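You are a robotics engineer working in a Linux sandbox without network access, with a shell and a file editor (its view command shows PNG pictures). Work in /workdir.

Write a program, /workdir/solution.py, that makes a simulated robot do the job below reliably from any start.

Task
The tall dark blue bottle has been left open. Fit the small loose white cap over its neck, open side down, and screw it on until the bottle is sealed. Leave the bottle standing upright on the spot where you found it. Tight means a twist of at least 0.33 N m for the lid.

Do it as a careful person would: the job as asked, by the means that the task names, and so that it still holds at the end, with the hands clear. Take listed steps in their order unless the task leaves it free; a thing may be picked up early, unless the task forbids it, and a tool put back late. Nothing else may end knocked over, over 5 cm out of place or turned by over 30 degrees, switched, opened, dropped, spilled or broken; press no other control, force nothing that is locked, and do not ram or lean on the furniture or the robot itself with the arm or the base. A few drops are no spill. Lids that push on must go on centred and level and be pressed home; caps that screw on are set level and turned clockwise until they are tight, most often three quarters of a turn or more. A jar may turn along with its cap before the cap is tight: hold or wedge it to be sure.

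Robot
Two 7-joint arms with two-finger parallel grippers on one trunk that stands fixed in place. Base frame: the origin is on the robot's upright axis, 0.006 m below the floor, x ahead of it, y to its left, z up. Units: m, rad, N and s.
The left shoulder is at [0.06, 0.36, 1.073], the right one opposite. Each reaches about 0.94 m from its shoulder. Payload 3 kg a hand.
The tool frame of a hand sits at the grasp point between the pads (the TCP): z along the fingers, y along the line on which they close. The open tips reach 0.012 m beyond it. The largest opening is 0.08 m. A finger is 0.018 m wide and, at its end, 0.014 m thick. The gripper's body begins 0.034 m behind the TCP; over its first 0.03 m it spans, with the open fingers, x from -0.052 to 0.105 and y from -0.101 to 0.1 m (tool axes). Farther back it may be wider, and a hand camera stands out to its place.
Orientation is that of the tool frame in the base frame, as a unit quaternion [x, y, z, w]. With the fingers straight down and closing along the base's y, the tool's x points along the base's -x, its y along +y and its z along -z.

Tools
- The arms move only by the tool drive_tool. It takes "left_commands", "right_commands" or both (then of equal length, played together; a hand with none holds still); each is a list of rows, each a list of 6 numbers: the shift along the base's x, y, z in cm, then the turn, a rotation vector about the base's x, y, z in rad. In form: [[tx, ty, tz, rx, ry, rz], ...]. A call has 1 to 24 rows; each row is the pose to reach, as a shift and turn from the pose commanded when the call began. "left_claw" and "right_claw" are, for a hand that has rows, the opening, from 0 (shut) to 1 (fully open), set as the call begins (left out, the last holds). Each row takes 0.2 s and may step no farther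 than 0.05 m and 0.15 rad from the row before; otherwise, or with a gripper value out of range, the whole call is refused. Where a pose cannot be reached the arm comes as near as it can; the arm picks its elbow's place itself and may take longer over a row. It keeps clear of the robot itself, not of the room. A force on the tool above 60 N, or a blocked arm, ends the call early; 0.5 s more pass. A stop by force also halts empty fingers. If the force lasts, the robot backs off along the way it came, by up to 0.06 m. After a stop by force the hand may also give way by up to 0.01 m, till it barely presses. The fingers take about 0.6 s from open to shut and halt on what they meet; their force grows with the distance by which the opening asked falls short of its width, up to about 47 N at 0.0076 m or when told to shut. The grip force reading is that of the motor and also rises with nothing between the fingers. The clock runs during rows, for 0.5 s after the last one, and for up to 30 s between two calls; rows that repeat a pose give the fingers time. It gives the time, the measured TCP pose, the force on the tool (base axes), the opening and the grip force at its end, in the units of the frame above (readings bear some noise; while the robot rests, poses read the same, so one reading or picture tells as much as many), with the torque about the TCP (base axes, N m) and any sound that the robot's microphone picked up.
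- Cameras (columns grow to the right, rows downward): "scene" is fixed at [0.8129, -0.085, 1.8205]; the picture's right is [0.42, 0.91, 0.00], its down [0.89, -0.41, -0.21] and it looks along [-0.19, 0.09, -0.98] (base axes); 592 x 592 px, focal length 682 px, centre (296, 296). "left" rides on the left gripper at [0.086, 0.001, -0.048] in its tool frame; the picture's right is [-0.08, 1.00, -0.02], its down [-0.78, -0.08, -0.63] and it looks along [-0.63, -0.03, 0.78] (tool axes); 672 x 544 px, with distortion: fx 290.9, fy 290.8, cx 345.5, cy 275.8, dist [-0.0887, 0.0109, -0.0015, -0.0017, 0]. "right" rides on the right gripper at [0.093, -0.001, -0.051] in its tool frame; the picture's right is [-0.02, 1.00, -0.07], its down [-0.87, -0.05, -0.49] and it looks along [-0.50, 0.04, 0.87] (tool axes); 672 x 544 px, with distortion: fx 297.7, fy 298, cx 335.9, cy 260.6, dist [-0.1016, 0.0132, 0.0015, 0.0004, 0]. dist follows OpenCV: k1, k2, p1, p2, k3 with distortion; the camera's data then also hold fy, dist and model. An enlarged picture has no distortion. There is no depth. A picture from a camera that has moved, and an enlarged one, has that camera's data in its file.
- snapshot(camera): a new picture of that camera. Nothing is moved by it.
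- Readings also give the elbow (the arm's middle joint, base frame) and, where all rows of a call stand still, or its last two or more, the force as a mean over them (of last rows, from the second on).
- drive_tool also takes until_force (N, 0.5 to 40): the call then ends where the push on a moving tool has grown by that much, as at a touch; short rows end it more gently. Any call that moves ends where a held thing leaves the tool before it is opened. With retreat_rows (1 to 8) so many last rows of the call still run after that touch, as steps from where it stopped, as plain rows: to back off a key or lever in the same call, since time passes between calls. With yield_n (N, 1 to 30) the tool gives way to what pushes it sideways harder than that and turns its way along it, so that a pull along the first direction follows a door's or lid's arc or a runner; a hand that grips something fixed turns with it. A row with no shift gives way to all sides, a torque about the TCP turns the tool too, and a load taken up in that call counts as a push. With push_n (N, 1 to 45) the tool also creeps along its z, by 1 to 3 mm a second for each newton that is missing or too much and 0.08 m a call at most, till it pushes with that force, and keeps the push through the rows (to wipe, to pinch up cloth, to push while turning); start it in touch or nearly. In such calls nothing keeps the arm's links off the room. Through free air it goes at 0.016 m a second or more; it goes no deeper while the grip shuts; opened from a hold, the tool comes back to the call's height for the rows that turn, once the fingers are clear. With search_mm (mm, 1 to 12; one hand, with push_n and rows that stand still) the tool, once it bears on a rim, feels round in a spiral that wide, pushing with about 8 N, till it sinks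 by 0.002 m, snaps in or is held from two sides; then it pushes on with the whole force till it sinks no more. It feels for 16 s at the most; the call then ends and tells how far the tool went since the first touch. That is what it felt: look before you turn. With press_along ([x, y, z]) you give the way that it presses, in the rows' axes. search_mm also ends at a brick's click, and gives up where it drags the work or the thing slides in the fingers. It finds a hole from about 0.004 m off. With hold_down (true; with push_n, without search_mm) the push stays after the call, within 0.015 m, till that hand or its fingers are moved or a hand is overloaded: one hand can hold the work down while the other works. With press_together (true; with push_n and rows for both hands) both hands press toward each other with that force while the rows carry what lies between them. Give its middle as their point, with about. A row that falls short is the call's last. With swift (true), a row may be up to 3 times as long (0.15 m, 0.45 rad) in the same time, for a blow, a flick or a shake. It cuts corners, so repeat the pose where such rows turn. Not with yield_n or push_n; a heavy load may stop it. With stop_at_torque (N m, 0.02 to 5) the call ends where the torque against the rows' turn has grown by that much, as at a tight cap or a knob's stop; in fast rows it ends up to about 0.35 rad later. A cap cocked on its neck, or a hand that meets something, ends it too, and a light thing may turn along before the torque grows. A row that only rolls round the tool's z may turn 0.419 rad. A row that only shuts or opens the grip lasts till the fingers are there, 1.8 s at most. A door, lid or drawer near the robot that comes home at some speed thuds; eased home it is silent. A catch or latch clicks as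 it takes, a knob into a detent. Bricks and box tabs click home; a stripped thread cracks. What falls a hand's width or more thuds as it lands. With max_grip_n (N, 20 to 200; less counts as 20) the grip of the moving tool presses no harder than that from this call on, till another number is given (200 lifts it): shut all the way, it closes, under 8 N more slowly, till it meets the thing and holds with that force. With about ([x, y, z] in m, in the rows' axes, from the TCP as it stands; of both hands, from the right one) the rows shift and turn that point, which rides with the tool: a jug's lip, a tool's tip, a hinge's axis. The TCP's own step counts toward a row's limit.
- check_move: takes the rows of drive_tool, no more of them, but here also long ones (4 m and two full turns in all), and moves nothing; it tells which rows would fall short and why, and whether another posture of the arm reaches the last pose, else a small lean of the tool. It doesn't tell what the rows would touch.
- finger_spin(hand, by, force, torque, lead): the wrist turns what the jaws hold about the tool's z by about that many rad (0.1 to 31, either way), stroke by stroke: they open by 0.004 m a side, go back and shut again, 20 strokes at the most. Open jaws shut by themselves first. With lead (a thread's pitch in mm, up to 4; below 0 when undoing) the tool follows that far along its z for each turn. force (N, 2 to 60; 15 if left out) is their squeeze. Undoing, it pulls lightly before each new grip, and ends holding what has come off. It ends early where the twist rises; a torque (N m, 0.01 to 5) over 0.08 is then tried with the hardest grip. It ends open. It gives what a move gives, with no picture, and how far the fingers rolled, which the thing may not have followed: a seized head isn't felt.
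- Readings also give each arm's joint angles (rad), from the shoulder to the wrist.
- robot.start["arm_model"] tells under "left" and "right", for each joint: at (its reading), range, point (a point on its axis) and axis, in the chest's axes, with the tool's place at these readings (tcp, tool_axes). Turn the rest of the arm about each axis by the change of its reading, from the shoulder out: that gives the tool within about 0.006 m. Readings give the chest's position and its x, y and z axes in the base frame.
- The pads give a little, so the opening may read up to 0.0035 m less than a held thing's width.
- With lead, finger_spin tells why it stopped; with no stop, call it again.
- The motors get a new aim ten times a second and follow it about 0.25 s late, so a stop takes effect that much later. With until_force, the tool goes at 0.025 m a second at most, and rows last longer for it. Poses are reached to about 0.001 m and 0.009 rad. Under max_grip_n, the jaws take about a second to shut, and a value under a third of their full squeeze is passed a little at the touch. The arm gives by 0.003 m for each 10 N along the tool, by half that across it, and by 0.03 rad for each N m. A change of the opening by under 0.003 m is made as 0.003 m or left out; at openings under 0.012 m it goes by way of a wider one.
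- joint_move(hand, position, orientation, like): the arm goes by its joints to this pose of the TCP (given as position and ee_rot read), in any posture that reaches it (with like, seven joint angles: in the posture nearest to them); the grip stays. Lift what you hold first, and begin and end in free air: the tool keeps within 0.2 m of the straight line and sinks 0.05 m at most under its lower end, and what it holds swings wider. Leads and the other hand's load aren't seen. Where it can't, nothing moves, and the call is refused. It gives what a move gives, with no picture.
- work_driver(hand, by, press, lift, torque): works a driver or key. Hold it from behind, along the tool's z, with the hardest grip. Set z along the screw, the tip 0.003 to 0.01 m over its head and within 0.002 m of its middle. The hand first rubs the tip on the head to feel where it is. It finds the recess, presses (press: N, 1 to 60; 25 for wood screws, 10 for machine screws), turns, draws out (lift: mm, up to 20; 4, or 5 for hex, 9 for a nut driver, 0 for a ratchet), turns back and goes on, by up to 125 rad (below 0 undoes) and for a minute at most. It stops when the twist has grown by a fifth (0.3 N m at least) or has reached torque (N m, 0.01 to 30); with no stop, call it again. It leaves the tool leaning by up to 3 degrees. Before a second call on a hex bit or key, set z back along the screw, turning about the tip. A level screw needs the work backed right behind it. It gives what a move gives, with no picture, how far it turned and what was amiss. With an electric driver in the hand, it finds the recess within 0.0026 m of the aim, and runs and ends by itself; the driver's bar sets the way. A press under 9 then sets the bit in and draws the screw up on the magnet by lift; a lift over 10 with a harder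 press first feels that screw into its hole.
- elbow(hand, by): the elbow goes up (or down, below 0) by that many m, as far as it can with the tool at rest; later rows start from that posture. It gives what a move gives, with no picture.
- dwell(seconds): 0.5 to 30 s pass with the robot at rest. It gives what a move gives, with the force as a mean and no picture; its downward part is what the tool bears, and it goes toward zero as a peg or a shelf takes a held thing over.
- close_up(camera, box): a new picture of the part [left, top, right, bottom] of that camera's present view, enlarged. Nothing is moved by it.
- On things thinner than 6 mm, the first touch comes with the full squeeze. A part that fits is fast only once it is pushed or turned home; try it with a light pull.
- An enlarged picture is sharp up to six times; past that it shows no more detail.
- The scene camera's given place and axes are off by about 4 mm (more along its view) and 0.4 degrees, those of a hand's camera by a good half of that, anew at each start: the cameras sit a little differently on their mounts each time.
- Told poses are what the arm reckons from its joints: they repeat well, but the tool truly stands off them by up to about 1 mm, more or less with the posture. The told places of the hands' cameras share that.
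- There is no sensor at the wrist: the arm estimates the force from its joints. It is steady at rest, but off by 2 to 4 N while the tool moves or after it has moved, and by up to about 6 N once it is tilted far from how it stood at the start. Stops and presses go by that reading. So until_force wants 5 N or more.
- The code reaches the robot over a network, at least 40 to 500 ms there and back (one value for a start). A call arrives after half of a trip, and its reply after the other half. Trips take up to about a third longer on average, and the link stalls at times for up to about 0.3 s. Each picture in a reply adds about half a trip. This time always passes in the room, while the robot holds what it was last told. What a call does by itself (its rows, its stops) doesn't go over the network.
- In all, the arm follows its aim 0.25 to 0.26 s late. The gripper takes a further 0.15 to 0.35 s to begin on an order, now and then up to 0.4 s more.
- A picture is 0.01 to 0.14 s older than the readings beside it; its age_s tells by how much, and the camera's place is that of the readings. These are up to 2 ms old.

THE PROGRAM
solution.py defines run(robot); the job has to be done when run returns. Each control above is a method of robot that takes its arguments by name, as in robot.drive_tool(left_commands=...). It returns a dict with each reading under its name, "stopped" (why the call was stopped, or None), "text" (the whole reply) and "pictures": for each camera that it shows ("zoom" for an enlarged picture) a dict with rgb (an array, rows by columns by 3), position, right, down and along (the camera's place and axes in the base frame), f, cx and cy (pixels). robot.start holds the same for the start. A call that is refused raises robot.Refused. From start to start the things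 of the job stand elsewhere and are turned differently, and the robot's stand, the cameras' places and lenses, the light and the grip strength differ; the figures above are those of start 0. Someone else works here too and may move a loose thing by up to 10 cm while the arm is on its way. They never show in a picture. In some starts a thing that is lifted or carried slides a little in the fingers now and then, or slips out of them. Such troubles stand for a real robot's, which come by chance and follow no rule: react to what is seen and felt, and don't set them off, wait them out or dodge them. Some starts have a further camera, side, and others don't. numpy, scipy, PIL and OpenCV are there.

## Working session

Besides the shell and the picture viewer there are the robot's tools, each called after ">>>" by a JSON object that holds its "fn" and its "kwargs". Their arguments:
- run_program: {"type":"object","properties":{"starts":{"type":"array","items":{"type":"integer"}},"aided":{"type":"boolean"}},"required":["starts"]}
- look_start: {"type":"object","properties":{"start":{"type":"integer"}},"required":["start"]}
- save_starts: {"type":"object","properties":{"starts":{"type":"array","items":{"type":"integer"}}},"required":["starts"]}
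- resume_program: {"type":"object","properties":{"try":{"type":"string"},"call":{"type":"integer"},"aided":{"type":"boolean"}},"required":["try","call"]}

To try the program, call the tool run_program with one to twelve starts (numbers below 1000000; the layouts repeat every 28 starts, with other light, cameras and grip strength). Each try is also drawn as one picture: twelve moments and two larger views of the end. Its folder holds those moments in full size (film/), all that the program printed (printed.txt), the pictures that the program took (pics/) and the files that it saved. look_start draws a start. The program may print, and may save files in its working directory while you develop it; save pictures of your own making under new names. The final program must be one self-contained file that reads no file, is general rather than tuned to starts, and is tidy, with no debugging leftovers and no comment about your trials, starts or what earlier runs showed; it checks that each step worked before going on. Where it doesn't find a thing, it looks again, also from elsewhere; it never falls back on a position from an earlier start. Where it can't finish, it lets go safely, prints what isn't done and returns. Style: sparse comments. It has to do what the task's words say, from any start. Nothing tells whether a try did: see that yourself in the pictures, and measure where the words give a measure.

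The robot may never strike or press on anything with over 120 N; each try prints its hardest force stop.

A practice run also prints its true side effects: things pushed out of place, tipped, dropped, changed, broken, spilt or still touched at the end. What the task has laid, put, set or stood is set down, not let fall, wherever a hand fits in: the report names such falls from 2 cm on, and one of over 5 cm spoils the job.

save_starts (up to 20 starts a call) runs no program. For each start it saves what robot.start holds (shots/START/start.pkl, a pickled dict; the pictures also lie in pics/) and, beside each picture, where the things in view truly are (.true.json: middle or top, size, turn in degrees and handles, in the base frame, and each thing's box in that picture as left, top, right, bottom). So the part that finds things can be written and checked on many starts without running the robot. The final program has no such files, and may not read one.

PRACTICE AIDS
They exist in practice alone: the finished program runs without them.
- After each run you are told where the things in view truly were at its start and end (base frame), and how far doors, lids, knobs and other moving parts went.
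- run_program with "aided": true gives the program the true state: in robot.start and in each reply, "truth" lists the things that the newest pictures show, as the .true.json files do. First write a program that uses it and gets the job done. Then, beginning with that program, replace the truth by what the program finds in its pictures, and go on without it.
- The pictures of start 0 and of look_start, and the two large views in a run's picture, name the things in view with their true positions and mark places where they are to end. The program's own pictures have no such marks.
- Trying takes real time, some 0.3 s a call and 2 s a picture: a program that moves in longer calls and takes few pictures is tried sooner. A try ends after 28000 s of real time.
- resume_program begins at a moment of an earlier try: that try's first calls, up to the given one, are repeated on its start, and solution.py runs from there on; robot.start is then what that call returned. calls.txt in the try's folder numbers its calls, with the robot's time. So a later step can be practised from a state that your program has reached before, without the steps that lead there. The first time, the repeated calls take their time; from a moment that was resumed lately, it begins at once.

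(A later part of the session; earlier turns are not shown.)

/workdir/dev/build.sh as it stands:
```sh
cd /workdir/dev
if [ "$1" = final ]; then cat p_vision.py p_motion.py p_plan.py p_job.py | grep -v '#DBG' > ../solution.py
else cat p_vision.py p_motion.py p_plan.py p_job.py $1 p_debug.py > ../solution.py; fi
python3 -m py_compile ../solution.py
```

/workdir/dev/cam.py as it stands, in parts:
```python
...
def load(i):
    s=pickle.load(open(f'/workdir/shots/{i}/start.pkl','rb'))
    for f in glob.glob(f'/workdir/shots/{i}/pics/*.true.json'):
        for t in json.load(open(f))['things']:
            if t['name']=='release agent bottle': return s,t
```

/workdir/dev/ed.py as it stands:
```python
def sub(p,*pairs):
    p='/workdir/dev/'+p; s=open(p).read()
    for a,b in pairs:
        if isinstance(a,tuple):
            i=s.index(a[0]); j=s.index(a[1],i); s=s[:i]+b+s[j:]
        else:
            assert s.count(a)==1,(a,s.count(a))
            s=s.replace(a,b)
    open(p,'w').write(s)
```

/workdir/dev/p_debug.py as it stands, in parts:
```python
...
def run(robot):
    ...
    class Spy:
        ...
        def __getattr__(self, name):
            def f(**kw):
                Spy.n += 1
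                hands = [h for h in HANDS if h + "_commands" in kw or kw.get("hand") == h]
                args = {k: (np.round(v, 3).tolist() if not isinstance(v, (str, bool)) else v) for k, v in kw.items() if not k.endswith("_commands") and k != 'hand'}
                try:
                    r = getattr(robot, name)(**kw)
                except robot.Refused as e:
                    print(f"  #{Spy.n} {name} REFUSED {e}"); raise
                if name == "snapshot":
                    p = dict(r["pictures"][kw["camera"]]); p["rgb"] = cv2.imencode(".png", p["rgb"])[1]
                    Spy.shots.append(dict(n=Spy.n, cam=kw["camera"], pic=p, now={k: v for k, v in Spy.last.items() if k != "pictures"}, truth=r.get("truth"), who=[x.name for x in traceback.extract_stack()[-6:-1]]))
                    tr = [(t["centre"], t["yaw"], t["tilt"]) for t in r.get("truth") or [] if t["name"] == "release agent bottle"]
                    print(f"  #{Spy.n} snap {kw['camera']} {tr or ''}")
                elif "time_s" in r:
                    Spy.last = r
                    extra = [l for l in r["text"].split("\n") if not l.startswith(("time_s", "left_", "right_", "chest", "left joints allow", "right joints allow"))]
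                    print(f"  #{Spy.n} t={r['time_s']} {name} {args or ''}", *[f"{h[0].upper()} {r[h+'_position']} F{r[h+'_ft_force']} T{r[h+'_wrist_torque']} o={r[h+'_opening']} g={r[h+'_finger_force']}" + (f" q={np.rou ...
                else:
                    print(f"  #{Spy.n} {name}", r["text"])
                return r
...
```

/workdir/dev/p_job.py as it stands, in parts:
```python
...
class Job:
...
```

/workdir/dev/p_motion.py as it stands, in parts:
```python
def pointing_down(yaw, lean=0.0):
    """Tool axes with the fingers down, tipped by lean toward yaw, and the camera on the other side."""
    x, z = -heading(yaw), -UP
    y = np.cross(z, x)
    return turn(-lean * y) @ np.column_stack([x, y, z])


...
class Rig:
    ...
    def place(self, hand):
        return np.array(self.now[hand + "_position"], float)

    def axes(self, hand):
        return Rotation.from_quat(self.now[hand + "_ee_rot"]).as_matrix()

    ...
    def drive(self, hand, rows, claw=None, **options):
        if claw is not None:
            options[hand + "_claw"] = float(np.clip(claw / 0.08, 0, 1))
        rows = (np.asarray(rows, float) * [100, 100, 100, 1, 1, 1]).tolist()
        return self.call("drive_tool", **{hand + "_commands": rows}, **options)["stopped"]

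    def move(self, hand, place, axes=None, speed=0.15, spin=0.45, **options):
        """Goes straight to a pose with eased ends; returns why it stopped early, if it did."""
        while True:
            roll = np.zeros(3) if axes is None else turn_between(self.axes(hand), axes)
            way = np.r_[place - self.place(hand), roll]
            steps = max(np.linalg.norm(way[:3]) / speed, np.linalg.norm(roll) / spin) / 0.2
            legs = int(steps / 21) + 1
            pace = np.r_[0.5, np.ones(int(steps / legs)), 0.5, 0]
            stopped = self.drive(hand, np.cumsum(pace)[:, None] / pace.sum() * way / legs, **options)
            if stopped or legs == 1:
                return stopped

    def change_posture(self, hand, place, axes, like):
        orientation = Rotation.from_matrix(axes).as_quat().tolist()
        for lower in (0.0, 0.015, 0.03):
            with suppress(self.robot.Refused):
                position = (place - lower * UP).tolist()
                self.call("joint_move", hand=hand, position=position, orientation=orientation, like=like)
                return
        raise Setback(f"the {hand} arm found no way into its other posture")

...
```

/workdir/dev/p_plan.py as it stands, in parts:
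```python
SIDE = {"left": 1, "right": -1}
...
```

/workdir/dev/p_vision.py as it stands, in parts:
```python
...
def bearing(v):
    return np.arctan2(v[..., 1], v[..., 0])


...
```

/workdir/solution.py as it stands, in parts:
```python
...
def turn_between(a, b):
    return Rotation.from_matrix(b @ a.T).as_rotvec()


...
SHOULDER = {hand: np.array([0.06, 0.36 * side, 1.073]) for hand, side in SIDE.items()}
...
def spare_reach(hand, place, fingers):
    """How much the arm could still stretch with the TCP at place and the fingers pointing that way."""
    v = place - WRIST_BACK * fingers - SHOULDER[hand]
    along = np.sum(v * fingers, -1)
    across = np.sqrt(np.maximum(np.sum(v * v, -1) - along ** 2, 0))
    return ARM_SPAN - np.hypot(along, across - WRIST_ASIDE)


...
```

```bash
cd /workdir/dev; cat p_vision.py
```

```text
"""Screws the loose white cap onto the dark blue bottle and leaves the bottle where it stood."""
from collections import namedtuple
from contextlib import suppress

import cv2
import numpy as np
from scipy import ndimage
from scipy.optimize import least_squares
from scipy.spatial.transform import Rotation

UP = np.array([0.0, 0.0, 1.0])
HANDS = ("left", "right")
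FIXED = 1e-5  # the spread of a parameter that a fit must not change

# Nominal shapes; places, heights and the exact sizes are measured.
BENCH_GUESS = 0.745
BOTTLE_PROFILE = np.array([  # height, radius
    [0.0, 0.0349], [0.187, 0.0349], [0.194, 0.0336], [0.222, 0.0165], [0.227, 0.016], [0.248, 0.016]])
BOTTLE_H, BOTTLE_R, NECK_R = 0.247, 0.035, 0.016
COLLAR_R, COLLAR_TOP, COLLAR_FOOT = 0.0194, -0.0155, -0.0172  # heights count from the mouth
CAP_H, CAP_R = 0.0155, 0.019
PAD_CORNER = np.array([0.010, 0.0091, -0.0047])  # tool axes; y counts from the pad's face


def unit(v):
    v = np.asarray(v, float)
    return v / np.maximum(np.linalg.norm(v, axis=-1, keepdims=True), 1e-12)


def heading(yaw):
    yaw = np.asarray(yaw, float)
    return np.stack([np.cos(yaw), np.sin(yaw), np.zeros_like(yaw)], -1)


def bearing(v):
    return np.arctan2(v[..., 1], v[..., 0])


def apart(a, b):
    return np.linalg.norm((np.asarray(a) - b)[..., :2], axis=-1)


def turn(vector):
    return Rotation.from_rotvec(vector).as_matrix()


def turn_between(a, b):
    return Rotation.from_matrix(b @ a.T).as_rotvec()


class View:
    """A picture with its camera; mount corrects the camera's place and turn, in its own axes."""

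    def __init__(self, picture, mount=np.zeros(6), gain=1.0):
        self.rgb = (np.asarray(picture["rgb"]) * np.asarray(gain)).astype(np.float32)
        u, _, vt = np.linalg.svd(np.array([picture[k] for k in ("right", "down", "along")], float))
        self.place = np.asarray(picture["position"], float) + mount[:3] @ u @ vt
        self.axes = turn(mount[3:]) @ u @ vt
        self.focal = np.array([picture["f"], picture.get("fy", picture["f"])], float)
        self.centre = np.array([picture["cx"], picture["cy"]], float) - 0.5
        self.dist = np.asarray(picture.get("dist", np.zeros(5)), float)
        self.size = np.array(self.rgb.shape[1::-1])

    def distort(self, n):
        k1, k2, p1, p2, k3 = self.dist
        x, y = n[..., 0], n[..., 1]
        rr = np.minimum(x * x + y * y, 3.0)
        g = 1 + rr * (k1 + rr * (k2 + rr * k3))
        return np.stack([x * g + 2 * p1 * x * y + p2 * (rr + 2 * x * x),
                         y * g + 2 * p2 * x * y + p1 * (rr + 2 * y * y)], -1)

    def project(self, points):
        q = (np.asarray(points) - self.place) @ self.axes.T
        n = np.clip(q[..., :2] / np.maximum(q[..., 2:], 1e-6), -5, 5)
        return self.distort(n) * self.focal + self.centre

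    def on_plane(self, pixels, z):
        seen = (np.asarray(pixels, float) - self.centre) / self.focal
        n = seen.copy()
        for _ in range(20):
            n += seen - self.distort(n)
        rays = np.concatenate([n, np.ones_like(n[..., :1])], -1) @ self.axes
        return self.place + rays * (z - self.place[2]) / np.minimum(rays[..., 2:], -1e-3)

    def shows(self, pixels, margin=1):
        return np.all((pixels >= margin) & (pixels <= self.size - 1 - margin), axis=-1)

    def channels(self, blur=0.7):
        return np.moveaxis(cv2.GaussianBlur(self.rgb, (0, 0), blur), 2, 0)

    def indigo(self):
        r, g, b = self.channels()
        return np.clip((b - g - np.abs(r - g)) / (np.maximum(b, g) + 10) / 0.35, -0.3, 1)

    def green(self):
        r, g, b = self.channels(1.0)
        return ((g - r) / (g + 10) > 0.25) & (b < 1.45 * g)

    def bottle_tint(self):
        """High on dark blue, middling on the label and on grey, low on green."""
        r, g, b = self.channels()
        return self.indigo() + np.clip((r + b - 2 * g) / (r + g + b + 15) / 0.4, -1, 0.3)

    def white(self):
        return self.channels(0.5).min(0)


def sample(image, pixels):
    flat = pixels.reshape(-1, 2)
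    values = ndimage.map_coordinates(image.astype(np.float32), flat.T[::-1], order=1, mode="nearest")
    return values.reshape(pixels.shape[:-1])


def find_edges(view, image, points, outward, reach):
    """Finds where image falls most steeply within reach (m) of each point, going outward."""
    pixels = view.project(points)
    sight = unit(points - view.place)
    along = unit(np.cross(sight, outward))
    tangent = unit(view.project(points + 1e-4 * along) - pixels)
    normal = np.stack([tangent[:, 1], -tangent[:, 0]], -1)
    scale = np.sum((view.project(points + 1e-4 * np.cross(along, sight)) - pixels) * normal, -1) / 1e-4
    normal *= np.where(scale < 0, -1, 1)[:, None]
    span = np.clip(np.abs(scale) * reach, 2.5, 70)
    steps = np.arange(-np.ceil(span.max()) - 2, np.ceil(span.max()) + 2.1, 0.5)
    lines = pixels[:, None] + steps[:, None] * normal[:, None]
    fall = -ndimage.gaussian_filter1d(sample(image, lines), 1.6, axis=1, order=1) * 7
    usable = (np.abs(steps) <= span[:, None]) & view.shows(lines, 2)
    best = np.argmax(np.where(usable, fall * (1 - 0.3 * (steps / span[:, None]) ** 2), -1e9), 1)
    best = np.clip(best, 1, len(steps) - 2)
    rows = np.arange(len(points))
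    before, peak, after = (fall[rows, best + k] for k in (-1, 0, 1))
    offset = steps[best] + 0.25 * np.clip((after - before) / np.maximum(2 * peak - before - after, 1e-9), -1, 1)
    real = usable[rows, best] & (peak >= before) & (peak >= after) & view.shows(pixels, 2)
    return pixels + offset[:, None] * normal, normal, np.where(real, peak, 0)


def fit_outlines(cues, guess, spread, reaches):
    """Fits parameters so that outlines lie on picture edges.

    A cue is (view, image, least fall, outline); outline(parameters, camera place) gives points and the
    outward normals of the planes of sight through them. Returns the parameters and each cue's matched share.
    """
    guess, spread = np.asarray(guess, float), np.asarray(spread, float)
    z = np.zeros(len(guess))

    def misses(z):
        return [np.sum((view.project(outline(guess + z * spread, view.place)[0]) - at) * normal, -1)[fall > least]
                for (view, _, least, outline), (at, normal, fall) in zip(cues, edges)]

    def cost(z):
        e = np.concatenate(misses(z)) / soft
        return np.r_[np.sign(e) * np.sqrt(np.log1p(e * e)), z]

    for reach in reaches:
        edges = [find_edges(view, image, *outline(guess + z * spread, view.place), reach)
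                 for view, image, _, outline in cues]
        for _ in range(2):
            soft = max(0.7, np.median(np.abs(np.concatenate(misses(z) + [[0]]))))
            z = least_squares(cost, z, diff_step=None, max_nfev=12, method="trf").x
    shares = [np.sum(np.abs(e) < 1.5) / len(edge[0]) for e, edge in zip(misses(z), edges)]
    return guess + z * spread, np.array(shares)


def contrasts(cue, guess, shifts, depth):
    """How far the image falls across each point of an outline; not a number outside the picture."""
    view, image, _, outline = cue
    points, normals = outline(guess, view.place)
    inside, outside = (view.project(points + shifts + side * depth * normals) for side in (-1, 1))
    return np.where(view.shows(outside), sample(image, inside) - sample(image, outside), np.nan)


def slide_outlines(cues, guess, radius, depth):
    """Slides outlines over the bench to where they stand out most."""
    grid = np.linspace(-radius, radius, 33)
    shifts = np.stack(np.meshgrid(grid, grid, [0]), -1).reshape(-1, 1, 3)
    score = sum(np.nansum(contrasts(cue, guess, shifts, depth), 1) for cue in cues)
    return np.r_[guess[:3] + shifts[np.argmax(score), 0], guess[3:]]


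def line_normals(points, direction, outward, eye):
    n = unit(np.cross(points - eye, direction))
    return n * np.sign(np.sum(n * outward, -1, keepdims=True))


def calibrate(picture, tcp, axes, opening):
    """Finds a hand camera's true place and its colour cast from the fingers that it shows."""
    view = View(picture)
    points, directions, outward, whites = [], [], [], []
    for side in (-1, 1):
        corner = (PAD_CORNER + [0, opening / 2, 0]) * [1, side, 1]
        for way in ([0, 0, 1], [-1, 0, 0]):
            for length in np.linspace(0.003, 0.014, 14):
                points.append(corner + length * np.array(way))
                directions.append(way)
                outward.append([0, -side, 0])
        whites += [corner + [0, side * 0.0025, length] for length in np.linspace(0.003, 0.013, 10)]
        whites += [corner + [-length, side * 0.003, -0.005] for length in np.linspace(0.004, 0.014, 10)]
    points, whites = (tcp + np.array(p) @ axes.T for p in (points, whites))
    normals = line_normals(points, np.array(directions) @ axes.T, np.array(outward) @ axes.T, view.place)

    def as_told(p, mount):
        return view.place + ((p - view.place) @ view.axes.T - mount[:3]) @ turn(mount[3:]).T @ view.axes

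    cue = (view, view.channels(0.5).mean(0), 25, lambda mount, eye: (as_told(points, mount), normals))
    mount, share = fit_outlines([cue], np.zeros(6), [0.004] * 3 + [0.003] * 3, (0.007, 0.003, 0.001))
    pixels = view.project(as_told(whites, mount))
    colours = np.stack([sample(c, pixels) for c in view.channels(1.0)], -1) + 1
    unclipped = colours.max(1) < 250
    colours = colours[unclipped] if unclipped.sum() >= 5 else colours
    gain = np.median(colours.mean(1, keepdims=True) / colours, 0)
    return mount, gain, share[0]


def arc(radius, height, angles, eye, outward):
    """Points of a level circle round the z axis, with the normals of their planes of sight."""
    points = radius * heading(angles) + height * UP
    way = outward[0] * heading(angles) + outward[1] * UP
    return points, line_normals(points, heading(angles + np.pi / 2), way, eye)


def flanks(heights, radii, slopes, eye):
    """Both silhouette lines of a body of revolution round the z axis."""
    half = np.arccos(np.clip((radii + slopes * (eye[2] - heights)) / np.hypot(*eye[:2]), -1, 1))
    ways = [heading(bearing(eye) + side * half) for side in (-1, 1)]
    return (np.vstack([radii[:, None] * w + heights[:, None] * UP for w in ways]),
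            unit(np.vstack([w - slopes[:, None] * UP for w in ways])))


def placed(shape):
    """Makes an outline from a shape; its parameters are place (3), lean (2) and relative size."""
    def outline(x, eye):
        axes = turn([x[3], x[4], 0])
        points, normals = (np.vstack(p) for p in zip(*shape((eye - x[:3]) @ axes / x[5])))
        return x[:3] + x[5] * points @ axes.T, normals @ axes.T
    return outline


def bottle_shape(eye):
    heights = np.r_[np.linspace(0.007, 0.055, 10), np.linspace(0.07, 0.17, 6), np.linspace(0.18, 0.193, 6),
                    np.linspace(0.203, 0.218, 3), 0.24, 0.245]
    radii = np.interp(heights, *BOTTLE_PROFILE.T)
    slopes = (np.interp(heights + 1e-3, *BOTTLE_PROFILE.T) - radii) / 1e-3
    fan = bearing(eye) + np.linspace(-1.2, 1.2, 14)
    return [flanks(heights, radii, slopes, eye),
            arc(0.034, 0.001, fan, eye, (0, -1)),
            arc(NECK_R, BOTTLE_H, fan[::2] + (np.pi if eye[2] > BOTTLE_H else 0), eye, (0, 1))]


def waist_shape(eye):
    """The straight part of the bottle, round its middle."""
    return [flanks(np.linspace(-0.06, 0.075, 40), np.full(40, BOTTLE_PROFILE[0, 1]), np.zeros(40), eye)]


def cap_shape(eye):
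    """The cap's silhouette, round its middle."""
    near = CAP_H / 2 * np.sign(eye[2])
    half = np.arccos(min(CAP_R / np.hypot(*eye[:2]), 0.9))
    face_seen = abs(eye[2]) > CAP_H / 2
    front = bearing(eye) + np.linspace(-half, half, 24)[1:-1]
    back = bearing(eye) + np.linspace(half, 2 * np.pi - half, 24)[1:-1]
    return [arc(CAP_R, -near, front, eye, (0.1, -np.sign(near))),
            arc(CAP_R, near, back if face_seen else front, eye, (0.1 * face_seen, np.sign(near))),
            flanks(np.linspace(-0.3, 0.3, 3) * CAP_H, np.full(3, CAP_R), np.zeros(3), eye)]


def collar_shape(eye):
    """The near edges of the white collar, round the middle of the bottle's mouth."""
    fan = np.linspace(-1, 1, 30)
    return [arc(COLLAR_R, COLLAR_FOOT, bearing(eye) + 1.55 * fan, eye, (1, 0)),
            arc(NECK_R, COLLAR_TOP, bearing(eye) + 1.3 * fan, eye, (-1, 0))]


def spot_bottle(views, bench_z):
    """The foot point at which the views best show a slim, upright, dark blue body."""
    x, y = np.meshgrid(np.arange(0.2, 1.15, 0.008), np.arange(-1.0, 1.0, 0.008))
    feet = np.stack([x.ravel(), y.ravel(), np.full(x.size, bench_z)], -1)
    feet = feet[apart(feet, 0) > 0.45]
    axis = feet[:, None] + np.array([0.008, 0.025, 0.042, 0.058, 0.18, 0.195, 0.21])[:, None] * UP
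    score = np.zeros(len(feet))
    for view in views:
        blue = np.clip(view.indigo() * 2 - 0.6, 0, 1)
        aside = 1.5 * BOTTLE_R * unit(np.cross(feet - view.place, UP))[:, None]
        inner, left, right = (sample(blue, p) * view.shows(p)
                              for p in map(view.project, (axis, axis + aside, axis - aside)))
        score += np.maximum(np.mean(inner - 0.6 * (left + right), 1), 0)
    peak = (score >= 0.93 * score.max()) & (apart(feet, feet[np.argmax(score)]) < 0.07)
    return feet[peak].mean(0), score.max()


def spot_caps(view, bench_z):
    """Middles of pale blobs of the cap's size that lie on green, each with a weight."""
    green, white = view.green(), view.white()
    pale = ~green & (view.indigo() < 0.45) & (white > 45)
    count, labels, boxes, middles = cv2.connectedComponentsWithStats(
        cv2.morphologyEx(pale.astype(np.uint8), cv2.MORPH_OPEN, np.ones((3, 3), np.uint8)))
    found = []
    for k in range(1, count):
        if not 20 < boxes[k, 4] < 40000:
            continue
        middle = view.on_plane(middles[k], bench_z + CAP_H / 2)
        if not 0.4 < apart(middle, 0) < 1.3:
            continue
        rim = view.project(placed(cap_shape)(np.r_[middle, 0, 0, 1], view.place)[0])
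        ratio = boxes[k, 4] / max(cv2.contourArea(cv2.convexHull(rim.astype(np.float32))), 1)
        around = middles[k] + 1.35 * (rim - middles[k]) + 2 * unit(rim - middles[k])
        on_green = np.mean(sample(green, around))
        bright = np.percentile(white[labels == k], 80) / (np.median(sample(white, around)) + 10)
        if 0.45 < ratio < 1.9 and on_green > 0.55 and bright > 1.8:
            found.append((middle, on_green * min(ratio, 1.2 / ratio, 1)))
    return found


def fit_bottle(views, foot, z_spread=0.001):
    """The upright bottle's foot, and the largest share of its outline that a view confirms."""
    cues = [(view, view.bottle_tint(), 0.5, placed(bottle_shape)) for view in views]
    guess = slide_outlines(cues, np.r_[foot, 0, 0, 1], 0.048, 0.006)
    bottle, _ = fit_outlines(cues, guess, [0.01, 0.01, z_spread, FIXED, FIXED, 0.003], (0.008, 0.004, 0.003))
    falls = np.array([contrasts(cue, bottle, 0, 0.005) for cue in cues])
    return bottle[:3], np.max(np.mean(falls > 0.6, 1) / np.maximum(np.mean(np.isfinite(falls), 1), 0.7))


def fit_bottle_in_hand(view, waist):
    """Where the axis of a bottle that may lean passes between the fingers, and the share confirmed."""
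    cue = (view, np.minimum(view.bottle_tint(), 0.1), 0.3, placed(waist_shape))
    guess = slide_outlines([cue], np.r_[waist, 0, 0, 1], 0.009, 0.003)
    bottle, shares = fit_outlines([cue], guess, [0.004, 0.004, FIXED, 0.03, 0.03, FIXED], (0.006, 0.003, 0.0015))
    return bottle[:3], shares[0]


def fit_white(views, shape, guess, spread, reaches):
    """Fits a white part; returns its parameters and the largest share of its outline that a view confirms."""
    cues = [(view, np.sqrt(view.white() + 20), 1.2, placed(shape)) for view in views]
    part, shares = fit_outlines(cues, guess, spread, reaches)
    return part, shares.max()


def fit_cap_on_edge(view, cap, bench_z):
    """The best fit of a cap that stands like a wheel: its middle, its axis and the share confirmed."""
    middle = view.on_plane(view.project(cap), bench_z + CAP_R)
    wheel, share = max((fit_white([view], cap_shape, np.r_[middle, np.pi / 2 * heading(yaw)[:2], 1],
                                  [0.01, 0.01, 0.002, 0.2, 0.2, FIXED], (0.014, 0.005, 0.002))
                        for yaw in np.arange(0, np.pi, np.pi / 6)), key=lambda fit: fit[1])
    axis = turn([wheel[3], wheel[4], 0]) @ UP
    return wheel[:3], heading(bearing(axis)), share * (abs(axis[2]) < 0.3)


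def fit_cap_on_neck(view, mouth, size):
    """The best fit of a cap that sits on the neck or hangs from it."""
    def fit(middle, lean, slack):
        spread = slack * np.array([0.002, 0.002, 0.003, 0.05, 0.05, FIXED])
        return fit_white([view], cap_shape, np.r_[middle, lean, size], spread, (0.003 * slack, 0.0015 * slack, 0.001))

    fits = [fit(mouth - 0.003 * UP, (0, 0), 1)]
    if fits[0][1] < 0.7:
        fits += [fit(mouth + height * UP, (0, 0), 2) for height in (0.001, 0.007)]
        fits += [fit(mouth + 0.005 * way + 0.003 * UP, 0.52 * np.cross(UP, way)[:2], 2)
                 for way in heading(np.arange(8) * np.pi / 4)]
    return max(fits, key=lambda found: found[1] + 0.08 * (found is fits[0]))


def shows_hollow(view, cap):
    """An upturned cap is darker inside than on its rim."""
    ring = CAP_R * heading(np.linspace(0, 2 * np.pi, 24, endpoint=False))
    inside, rim = (np.median(sample(view.white(), view.project(cap + CAP_H / 2 * UP + r * ring))) for r in (0.6, 0.93))
    return inside < 0.75 * rim


def shows_cap_on(view, foot):
    cue = (view, np.log(view.white() + 20), 0.5, placed(cap_shape))
    cap = slide_outlines([cue], np.r_[foot + (BOTTLE_H - 0.004) * UP, 0, 0, 1], 0.012, 0.008)
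    return np.mean(contrasts(cue, cap, 0, 0.008) > 0.95) > 0.7


def loose_caps(views, bench_z):
    """The place where most views see the cap on the bench, how sure that is, and the names of those views."""
    blobs = [(middle, weight, name) for name, view in views.items() for middle, weight in spot_caps(view, bench_z)]
    groups = [[blob for blob in blobs if apart(blob[0], middle) < 0.03] for middle, _, _ in blobs]
    if not groups:
        return None, 0.0, ()
    middles, weights, names = zip(*max(groups, key=lambda group: sum(blob[1] for blob in group)))
    return np.mean(middles, 0), sum(weights), names


class Bench:
    """Where the green bench top has been seen, on a grid over the base's x and y."""

    CORNER, CELL, CELLS = np.array([-0.2, -1.3]), 0.01, (170, 260)

    def __init__(self):
        self.seen = np.zeros(self.CELLS, np.uint8)
        self.points = self.CORNER + self.CELL * np.moveaxis(np.indices(self.CELLS), 0, 2)
        self.depth = np.zeros(self.CELLS)

    def add(self, views, z):
        for view in views:
            pixels = view.project(np.dstack([self.points, np.full(self.CELLS, z)]))
            green = (sample(view.green(), pixels) > 0.5) & view.shows(pixels)
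            self.seen |= ndimage.binary_opening(green, np.ones((4, 4)))
        disc = cv2.getStructuringElement(cv2.MORPH_ELLIPSE, (15, 15))
        top = ndimage.binary_fill_holes(cv2.morphologyEx(self.seen, cv2.MORPH_CLOSE, disc))
        self.depth = (ndimage.distance_transform_edt(top) - 0.5) * self.CELL

    def margin(self, points):
        return sample(self.depth.T, (np.asarray(points)[..., :2] - self.CORNER) / self.CELL)

    def spots(self, z, margin):
        xy = self.points[(self.depth >= margin) & (apart(self.points, 0) < 1.1)]
        return np.column_stack([xy, np.full(len(xy), z)])
```

```bash
cd /workdir/dev; cat > /tmp/e.py <<'EOF'
import sys; sys.path.insert(0,'/workdir/dev')
from ed import sub
sub('p_motion.py',(('        while True:\n','    def change_posture'),'''        left = np.inf
        while left > 1:
            roll = np.zeros(3) if axes is None else turn_between(self.axes(hand), axes)
            way = np.r_[place - self.place(hand), roll]
            steps = max(np.linalg.norm(way[:3]) / speed, np.linalg.norm(roll) / spin) / 0.2
            legs = int(steps / 21) + 1
            pace = np.r_[0.5, np.ones(int(steps / legs)), 0.5, 0]
            stopped = self.drive(hand, np.cumsum(pace)[:, None] / pace.sum() * way / legs, **options)
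            if stopped:
                return stopped
            left = min(left - 0.5, legs)
        return None

'''))
sub('p_debug.py',('                Spy.n += 1\n','                Spy.n += 1\n                if Spy.n > 1500: raise RuntimeError("too many calls")\n'))
EOF
python3 /tmp/e.py; sh build.sh; python3 - <<'EOF'
import sys; sys.path.insert(0,'/workdir')
import solution as S, numpy as np
for lean in (0,.45,-.8,-1.05,-.6):
  for yawoff in (0,1.57,3.14):
    f=S.pointing_down(yawoff,lean)[:,2]
    print(lean,yawoff,[round(float(S.spare_reach('right',S.SHOULDER['right']+[d,0,-0.01],f)),2) for d in (0,.3,.5,.7,.8)])
EOF
```

```text
0 0 [0.5, 0.43, 0.26, 0.08, -0.02]
0 1.57 [0.5, 0.43, 0.26, 0.08, -0.02]
0 3.14 [0.5, 0.43, 0.26, 0.08, -0.02]
0.45 0 [0.5, 0.53, 0.36, 0.17, 0.07]
0.45 1.57 [0.5, 0.43, 0.26, 0.08, -0.02]
0.45 3.14 [0.5, 0.34, 0.16, -0.02, -0.12]
-0.8 0 [0.5, 0.28, 0.1, -0.09, -0.19]
-0.8 1.57 [0.5, 0.43, 0.26, 0.07, -0.02]
-0.8 3.14 [0.5, 0.6, 0.42, 0.22, 0.12]
-1.05 0 [0.5, 0.25, 0.06, -0.13, -0.23]
-1.05 1.57 [0.5, 0.43, 0.26, 0.07, -0.02]
-1.05 3.14 [0.5, 0.64, 0.44, 0.24, 0.14]
-0.6 0 [0.5, 0.32, 0.14, -0.05, -0.15]
-0.6 1.57 [0.5, 0.43, 0.26, 0.08, -0.02]
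-0.6 3.14 [0.5, 0.56, 0.39, 0.2, 0.1]
```

>>> {"fn": "run_program", "kwargs": {"starts": [1076]}}

```text
start 1076: the program ran to its end; ended at 373 s after 191 calls; force stops 0; side effects: none; picture: runs/031_start1076/film.png
truly, at the start (base frame, m): release agent bottle middle [0.814, -0.018, 0.868], turned -151.0 degrees
truly, at the end (base frame, m): release agent bottle middle [0.813, -0.017, 0.868], turned -151.0 degrees
  #4 joint_move REFUSED it found no way there; nothing moved
Setback: the right hand did not get there: stopped in row 16 (right hand): the held thing left the tool; the commanded pose is now the measured one
sunk 0.0091 1
NOTE stroke 200 [0.24 0.37 0.64 0.84] idle -0.14
NOTE depth 12.0 lean 0.3
NOTE in hand [0.     3.3197 0.8428] 0.5375
Done: the cap is tight and the bottle stands where it was found.
cpu 13.4
```

```bash
cd /workdir; cat > solution.py <<'EOF'
def run(robot):
    print(robot.start["text"])
    print(robot.start.get("arm_model",{}).get("right"))
    robot.snapshot(camera="right"); robot.snapshot(camera="left")
EOF
```

```text
(no output)
```

>>> {"fn": "resume_program", "kwargs": {"try": "030_start1076", "call": 194}}

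```text
start 1076: the program ran to its end; ended at 365 s after 2 calls; force stops 0; side effects: none; picture: runs/032_start1076/film.png
truly, at the start (base frame, m): release agent bottle middle [0.814, -0.018, 0.868], turned -151.0 degrees
truly, at the end (base frame, m): release agent bottle middle [0.76, -0.002, 0.868], turned -152.0 degrees
time_s: 363.7
left_position: [0.4962, 0.2135, 1.1835]
left_ee_rot: [0.235, 0.972, 0.002, -0.001]
left_ft_force: [-0.1, -1.1, -1.2]
left_wrist_torque: [0.09, 0.0, -0.03]
left_opening: 0.0799
left_finger_force: 0.0
left_joint angles: [0.527, -0.321, -0.175, 2.119, -0.059, 1.342, -0.098]
left_elbow: [0.0471, 0.3839, 1.3982]
right_position: [0.7898, -0.2403, 0.7981]
right_ee_rot: [0.786, 0.562, 0.255, -0.029]
right_ft_force: [0.5, -0.5, -0.6]
right_wrist_torque: [0.11, 0.21, 0.0]
right_opening: 0.0799
right_finger_force: 0.0
right_joint angles: [-0.841, 1.564, 1.264, 1.576, -1.564, 0.744, -3.653]
right_elbow: [0.3291, -0.543, 1.0499]
right hand out of reach, approached as far as the arm can: row 2 (row 2: joint 7 at its end (1 is at the shoulder); short by 0.0 m and 0.14 rad)
right joints allow a turn about the tool's z of: [5.585, 0.0]
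chest position: [0.0001, 0.0001, 1.0729]
chest axes: [[1.0, 0.0, 0.0], [0.0, 1.0, 0.0], [0.0, 0.0, 1.0]]
{'at': [0.17837, -0.26215, 0.15272, 2.12476, 0.04102, 1.27636, 0.31364], 'range': [[-2.86234, 2.86234], [-1.72788, 1.72788], [-2.86234, 2.86234], [0.10472, 3.03687], [-2.86234, 2.86234], [-0.57596, 3.12414], [-3.64774, 2.07694]], 'point': [[0.06, -0.36, 0.0], [0.06, -0.36, 0.0], [-0.0206, -0.3745, 0.3052], [0.0547, -0.3482, 0.3263], [0.4259, -0.2242, 0.2938], [0.4259, -0.2242, 0.2938], [0.5096, -0.197, 0.1867]], 'axis': [[0.0, 0.0, 1.0], [-0.1774, 0.9841, 0.0], [-0.2551, -0.046, 0.9658], [-0.3198, 0.9467, -0.0394], [0.9102, 0.2954, -0.2903], [-0.3088, 0.9511, -0.0001], [-0.0001, -0.0001, -1.0]], 'slides': [False, False, False, False, False, False, False], 'tcp': [0.5096, -0.197, 0.0867], 'tool_axes': [[-1.0, -0.0002, 0.0001], [-0.0002, 1.0, -0.0001], [-0.0001, -0.0001, -1.0]]}
```

```bash
cd /workdir/dev; cat > /tmp/e.py <<'EOF'
import sys; sys.path.insert(0,'/workdir/dev')
from ed import sub
sub('p_motion.py',(('    def move(self','    def change_posture'),'''    def roll_to(self, hand, axes):
        """The turn to these axes; a large one goes the way round that keeps the wrist off its stops."""
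        roll = turn_between(self.axes(hand), axes)
        angle = np.linalg.norm(roll)
        wrist = self.now[hand + "_joint angles"][-1] + roll @ self.axes(hand)[:, 2]
        if angle > 2 and abs(wrist - np.mean(self.robot.start["arm_model"][hand]["range"][-1])) > np.pi:
            return roll * (1 - 2 * np.pi / angle)
        return roll

    def move(self, hand, place, axes=None, speed=0.15, spin=0.45, **options):
        """Goes straight to a pose with eased ends; returns why it stopped early, if it did."""
        for _ in range(10):
            roll = np.zeros(3) if axes is None else self.roll_to(hand, axes)
            way = np.r_[place - self.place(hand), roll]
            steps = max(np.linalg.norm(way[:3]) / speed, np.linalg.norm(roll) / spin) / 0.2
            legs = int(steps / 21) + 1
            pace = np.r_[0.5, np.ones(int(steps / legs)), 0.5, 0]
            stopped = self.drive(hand, np.cumsum(pace)[:, None] / pace.sum() * way / legs, **options)
            if stopped or legs == 1:
                break
        return stopped

'''))
EOF
python3 /tmp/e.py; sh build.sh; python3 - <<'EOF'
import pickle
s=pickle.load(open('/workdir/shots/1076/start.pkl','rb'))
print(s['arm_model']['left']['range'], s['arm_model']['right']['range'], s.keys())
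EOF
sed -n 55,100p p_motion.py
```

```text
[[-2.86234, 2.86234], [-1.72788, 1.72788], [-2.86234, 2.86234], [0.10472, 3.03687], [-2.86234, 2.86234], [-0.57596, 3.12414], [-3.64774, 2.07694]] [[-2.86234, 2.86234], [-1.72788, 1.72788], [-2.86234, 2.86234], [0.10472, 3.03687], [-2.86234, 2.86234], [-0.57596, 3.12414], [-3.64774, 2.07694]] dict_keys(['stopped', 'text', 'time_s', 'left_position', 'left_ee_rot', 'left_ft_force', 'left_wrist_torque', 'left_opening', 'left_finger_force', 'left_joint angles', 'left_elbow', 'right_position', 'right_ee_rot', 'right_ft_force', 'right_wrist_torque', 'right_opening', 'right_finger_force', 'right_joint angles', 'right_elbow', 'chest position', 'chest axes', 'pictures', 'arm_model'])
        if self.now is self.robot.start:
            return {camera: self.view(camera, picture) for camera, picture in self.now["pictures"].items()}
        return {camera: self.look(camera) for camera in self.robot.start["pictures"]}

    def drive(self, hand, rows, claw=None, **options):
        if claw is not None:
            options[hand + "_claw"] = float(np.clip(claw / 0.08, 0, 1))
        rows = (np.asarray(rows, float) * [100, 100, 100, 1, 1, 1]).tolist()
        return self.call("drive_tool", **{hand + "_commands": rows}, **options)["stopped"]

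    def roll_to(self, hand, axes):
        """The turn to these axes; a large one goes the way round that keeps the wrist off its stops."""
        roll = turn_between(self.axes(hand), axes)
        angle = np.linalg.norm(roll)
        wrist = self.now[hand + "_joint angles"][-1] + roll @ self.axes(hand)[:, 2]
        if angle > 2 and abs(wrist - np.mean(self.robot.start["arm_model"][hand]["range"][-1])) > np.pi:
            return roll * (1 - 2 * np.pi / angle)
        return roll

    def move(self, hand, place, axes=None, speed=0.15, spin=0.45, **options):
        """Goes straight to a pose with eased ends; returns why it stopped early, if it did."""
        for _ in range(10):
            roll = np.zeros(3) if axes is None else self.roll_to(hand, axes)
            way = np.r_[place - self.place(hand), roll]
            steps = max(np.linalg.norm(way[:3]) / speed, np.linalg.norm(roll) / spin) / 0.2
            legs = int(steps / 21) + 1
            pace = np.r_[0.5, np.ones(int(steps / legs)), 0.5, 0]
            stopped = self.drive(hand, np.cumsum(pace)[:, None] / pace.sum() * way / legs, **options)
            if stopped or legs == 1:
                break
        return stopped

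    def change_posture(self, hand, place, axes, like):
        orientation = Rotation.from_matrix(axes).as_quat().tolist()
        for lower in (0.0, 0.015, 0.03):
            with suppress(self.robot.Refused):
                position = (place - lower * UP).tolist()
                self.call("joint_move", hand=hand, position=position, orientation=orientation, like=like)
                return
        raise Setback(f"the {hand} arm found no way into its other posture")

    def grip(self, hand, opening, force=200):
        self.drive(hand, np.zeros((6, 6)), claw=opening, max_grip_n=force)

    def grips(self, hand, radius):
        return abs(self.opening(hand) + 0.001 - 2 * radius) < 0.005 and self.now[hand + "_finger_force"] > 5
```

>>> {"fn": "resume_program", "kwargs": {"try": "030_start1076", "call": 163}}

```text
start 1076: the program ran to its end; ended at 900 s after 321 calls; force stops 0; side effects: none; picture: runs/033_start1076/film.png
truly, at the start (base frame, m): release agent bottle middle [0.814, -0.018, 0.868], turned -151.0 degrees
truly, at the end (base frame, m): release agent bottle middle [0.759, -0.001, 0.868], turned -150.0 degrees
NOTE in hand [0.0058 0.1535 4.4133] 0.225
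Setback: the cap lies the other way up
NOTE in hand [-0.01    0.2882  4.1033] 0.25
NOTE in hand [ 0.0214  2.4332 -3.972 ] 0.325
Setback: the right hand did not get there: stopped in row 8 (right hand): the held thing left the tool; the commanded pose is now the measured one
NOTE in hand [0.0024 0.2284 3.7152] 0.2625
Setback: the right hand did not get there: stopped in row 5 (right hand): the held thing left the tool; the commanded pose is now the measured one
NOTE in hand [-0.0197  0.4301  3.8433] 0.275
Setback: the right hand did not get there: stopped in row 14 (right hand): the held thing left the tool; the commanded pose is now the measured one
NOTE in hand [0.     0.7355 4.8732] 0.25
sunk 0.0094 3
NOTE stroke 200 [0.3  0.51 0.68] idle -0.12
NOTE depth 12.0 lean 0.2
NOTE in hand [-0.0044  3.6104  0.8334] 0.5875
Done: the cap is tight and the bottle stands where it was found.
cpu 20.8
```

```bash
cd /workdir; cat dev/lg.sh; grep -n "Plan\|Setback\|out of reach" runs/033_start1076/log.txt | cut -c1-330
```

```text
# usage: lg.sh run_start from to
f=$(ls -d /workdir/runs/0*$(echo $1 | cut -d_ -f1)_start$(echo $1 | cut -d_ -f2))/log.txt
sed -n "/^  #$2 /,/^  #$3 /p" $f | sed "s/'head pan, tilt: [^']*',\? \?//; s/ \[\]\$//; s/ q=\[[^]]*\]//; s/drive_tool //; s/; the commanded.*//" | cut -c1-${4:-220}
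4:Plan(cost=np.float64(-0.18988950405740262), capper='right', mover='left', work_spot=array([ 0.73  , -0.03  ,  0.7472]), cap_spot=None, side_spot=None)
45:Setback: the cap lies the other way up
75:Plan(cost=np.float64(-0.19223928061901047), capper='right', mover='left', work_spot=array([ 0.7305, -0.0308,  0.7441]), cap_spot=array([ 0.79  , -0.27  ,  0.7539]), side_spot=None)
136:Plan(cost=np.float64(-0.27546366661787036), capper='right', mover='left', work_spot=array([ 0.7305, -0.0308,  0.7438]), cap_spot=None, side_spot=None)
169:Setback: the right hand did not get there: stopped in row 8 (right hand): the held thing left the tool; the commanded pose is now the measured one
193:Plan(cost=np.float64(-0.27552351713180545), capper='right', mover='left', work_spot=array([ 0.7305, -0.0308,  0.7435]), cap_spot=None, side_spot=None)
226:Setback: the right hand did not get there: stopped in row 5 (right hand): the held thing left the tool; the commanded pose is now the measured one
248:Plan(cost=np.float64(-0.2741201332211495), capper='right', mover='left', work_spot=array([ 0.7291, -0.0301,  0.7431]), cap_spot=None, side_spot=None)
280:Setback: the right hand did not get there: stopped in row 14 (right hand): the held thing left the tool; the commanded pose is now the measured one
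304:Plan(cost=np.float64(-0.27403879523277286), capper='right', mover='left', work_spot=array([ 0.729 , -0.0302,  0.7433]), cap_spot=None, side_spot=None)
```

View /workdir/runs/033_start1076/film.png

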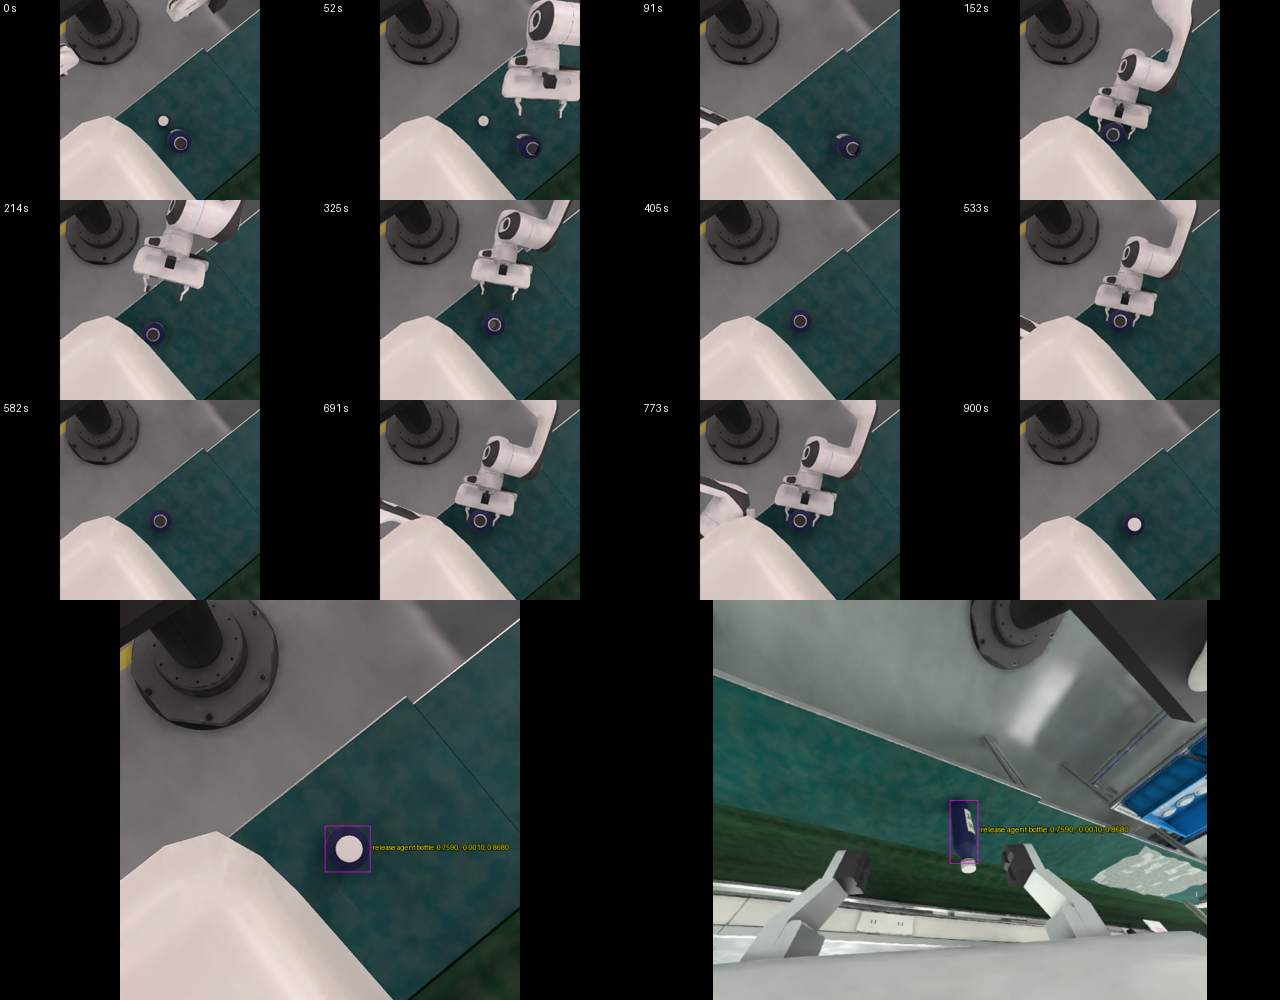

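```bash
cd /workdir; grep -n -B1 "in hand" runs/033_start1076/log.txt | cut -c1-120 | head -30; grep -h "in hand" runs/030_*/log.txt runs/031*/log.txt | awk '{print $NF}' | sort -n | tr '\n' ' '; cat dev/shots.py; cat > dev/x_lean.py <<'EOF'


_pick = choose_pick
def choose_pick(hand, cap, discs, may_lean):
    return (bearing(cap - SHOULDER[hand]) - SIDE[hand] * np.pi, -0.6) if may_lean else _pick(hand, cap, discs, may_lean)
_init = Job.__init__
def init(self, robot):
    _init(self, robot); self.upturned = True
Job.__init__ = init
EOF
sh dev/build.sh x_lean.py
```

```text
27-  #21 snap left 
28:NOTE in hand [0.0058 0.1535 4.4133] 0.225
--
57-  #43 snap left 
58:NOTE in hand [-0.01    0.2882  4.1033] 0.25
--
60-  #45 snap left 
61:NOTE in hand [ 0.0214  2.4332 -3.972 ] 0.325
--
63-  #47 snap left 
64:in hand [0.0001 0.4951 0.7467] 0.425
--
178-  #138 snap left 
179:NOTE in hand [0.0024 0.2284 3.7152] 0.2625
--
181-  #140 snap left 
182:in hand [ 0.      0.2032 -1.6923] 0.325
--
233-  #179 snap left 
234:NOTE in hand [-0.0197  0.4301  3.8433] 0.275
--
236-  #181 snap left 
237:in hand [ 0.0068 -0.1802 -1.3311] 0.325
--
289-  #221 snap left 
290:NOTE in hand [0.     0.7355 4.8732] 0.25
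--
292-  #223 snap left 
293:in hand [-0.     -0.7091 -2.3385] 0.325
--
0.4 0.4 0.4125 0.4125 0.425 0.4625 0.4625 0.4625 0.4625 0.4625 0.4625 0.475 0.475 0.475 0.5 0.5 0.5125 0.525 0.5375 0.5375 0.5375 0.5375 0.5375 0.55 0.55 0.55 0.55 0.5625 0.575 0.575 0.575 0.5875 0.5875 0.5875 0.5875 0.6125 0.6125 0.6125 0.625 0.6375 0.6375 0.6375 0.6375 0.6375 0.65 0.6625 0.6625 0.6875 0.775 import pickle, glob, cv2, numpy as np, sys
def rundir(r):
    r=str(r).split('_')
    return sorted(glob.glob(f'/workdir/runs/{int(r[0]):03d}_start'+(r[1] if len(r)>1 else '*')))[0]
def shots(r):
    start,S=pickle.load(open(rundir(r)+'/shots.pkl','rb'))
    for s in S: s['pic']['rgb']=cv2.imdecode(s['pic']['rgb'],1)
    return start,S
def tile(ims,cols,w,out='/workdir/dev/a.png'):
    h=int(w*ims[0].shape[0]/ims[0].shape[1])
    ims=[cv2.resize(np.ascontiguousarray(i),(w,h),interpolation=cv2.INTER_AREA) for i in ims]
    ims+=[np.zeros_like(ims[0])]*(-len(ims)%cols)
    cv2.imwrite(out,np.vstack([np.hstack(ims[k:k+cols]) for k in range(0,len(ims),cols)])[:,:,::-1])
if __name__=='__main__':
    _,S=shots(sys.argv[1]); ns=[int(a) for a in sys.argv[4:]]
    ims=[cv2.putText(s['pic']['rgb'].copy(),f"{s['n']} {s['cam']}",(5,28),0,1,(255,255,0),2) for s in S if not ns or s['n'] in ns]
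    tile(ims,int(sys.argv[2]),int(sys.argv[3]))
```

>>> {"fn": "resume_program", "kwargs": {"try": "030_start1076", "call": 163}}

```text
start 1076: the program ran to its end; ended at 619 s after 160 calls; force stops 0; side effects: none; picture: runs/034_start1076/film.png
truly, at the start (base frame, m): release agent bottle middle [0.814, -0.018, 0.868], turned -151.0 degrees
truly, at the end (base frame, m): release agent bottle middle [0.76, -0.003, 0.868], turned -151.0 degrees
sunk 0.0092 3
NOTE stroke 200 [0.16 0.34 0.59 0.76] idle -0.05
NOTE depth 11.9 lean 0.2
NOTE in hand [-0.0084  5.3613  2.6389] 0.425
Done: the cap is tight and the bottle stands where it was found.
cpu 9.4
```

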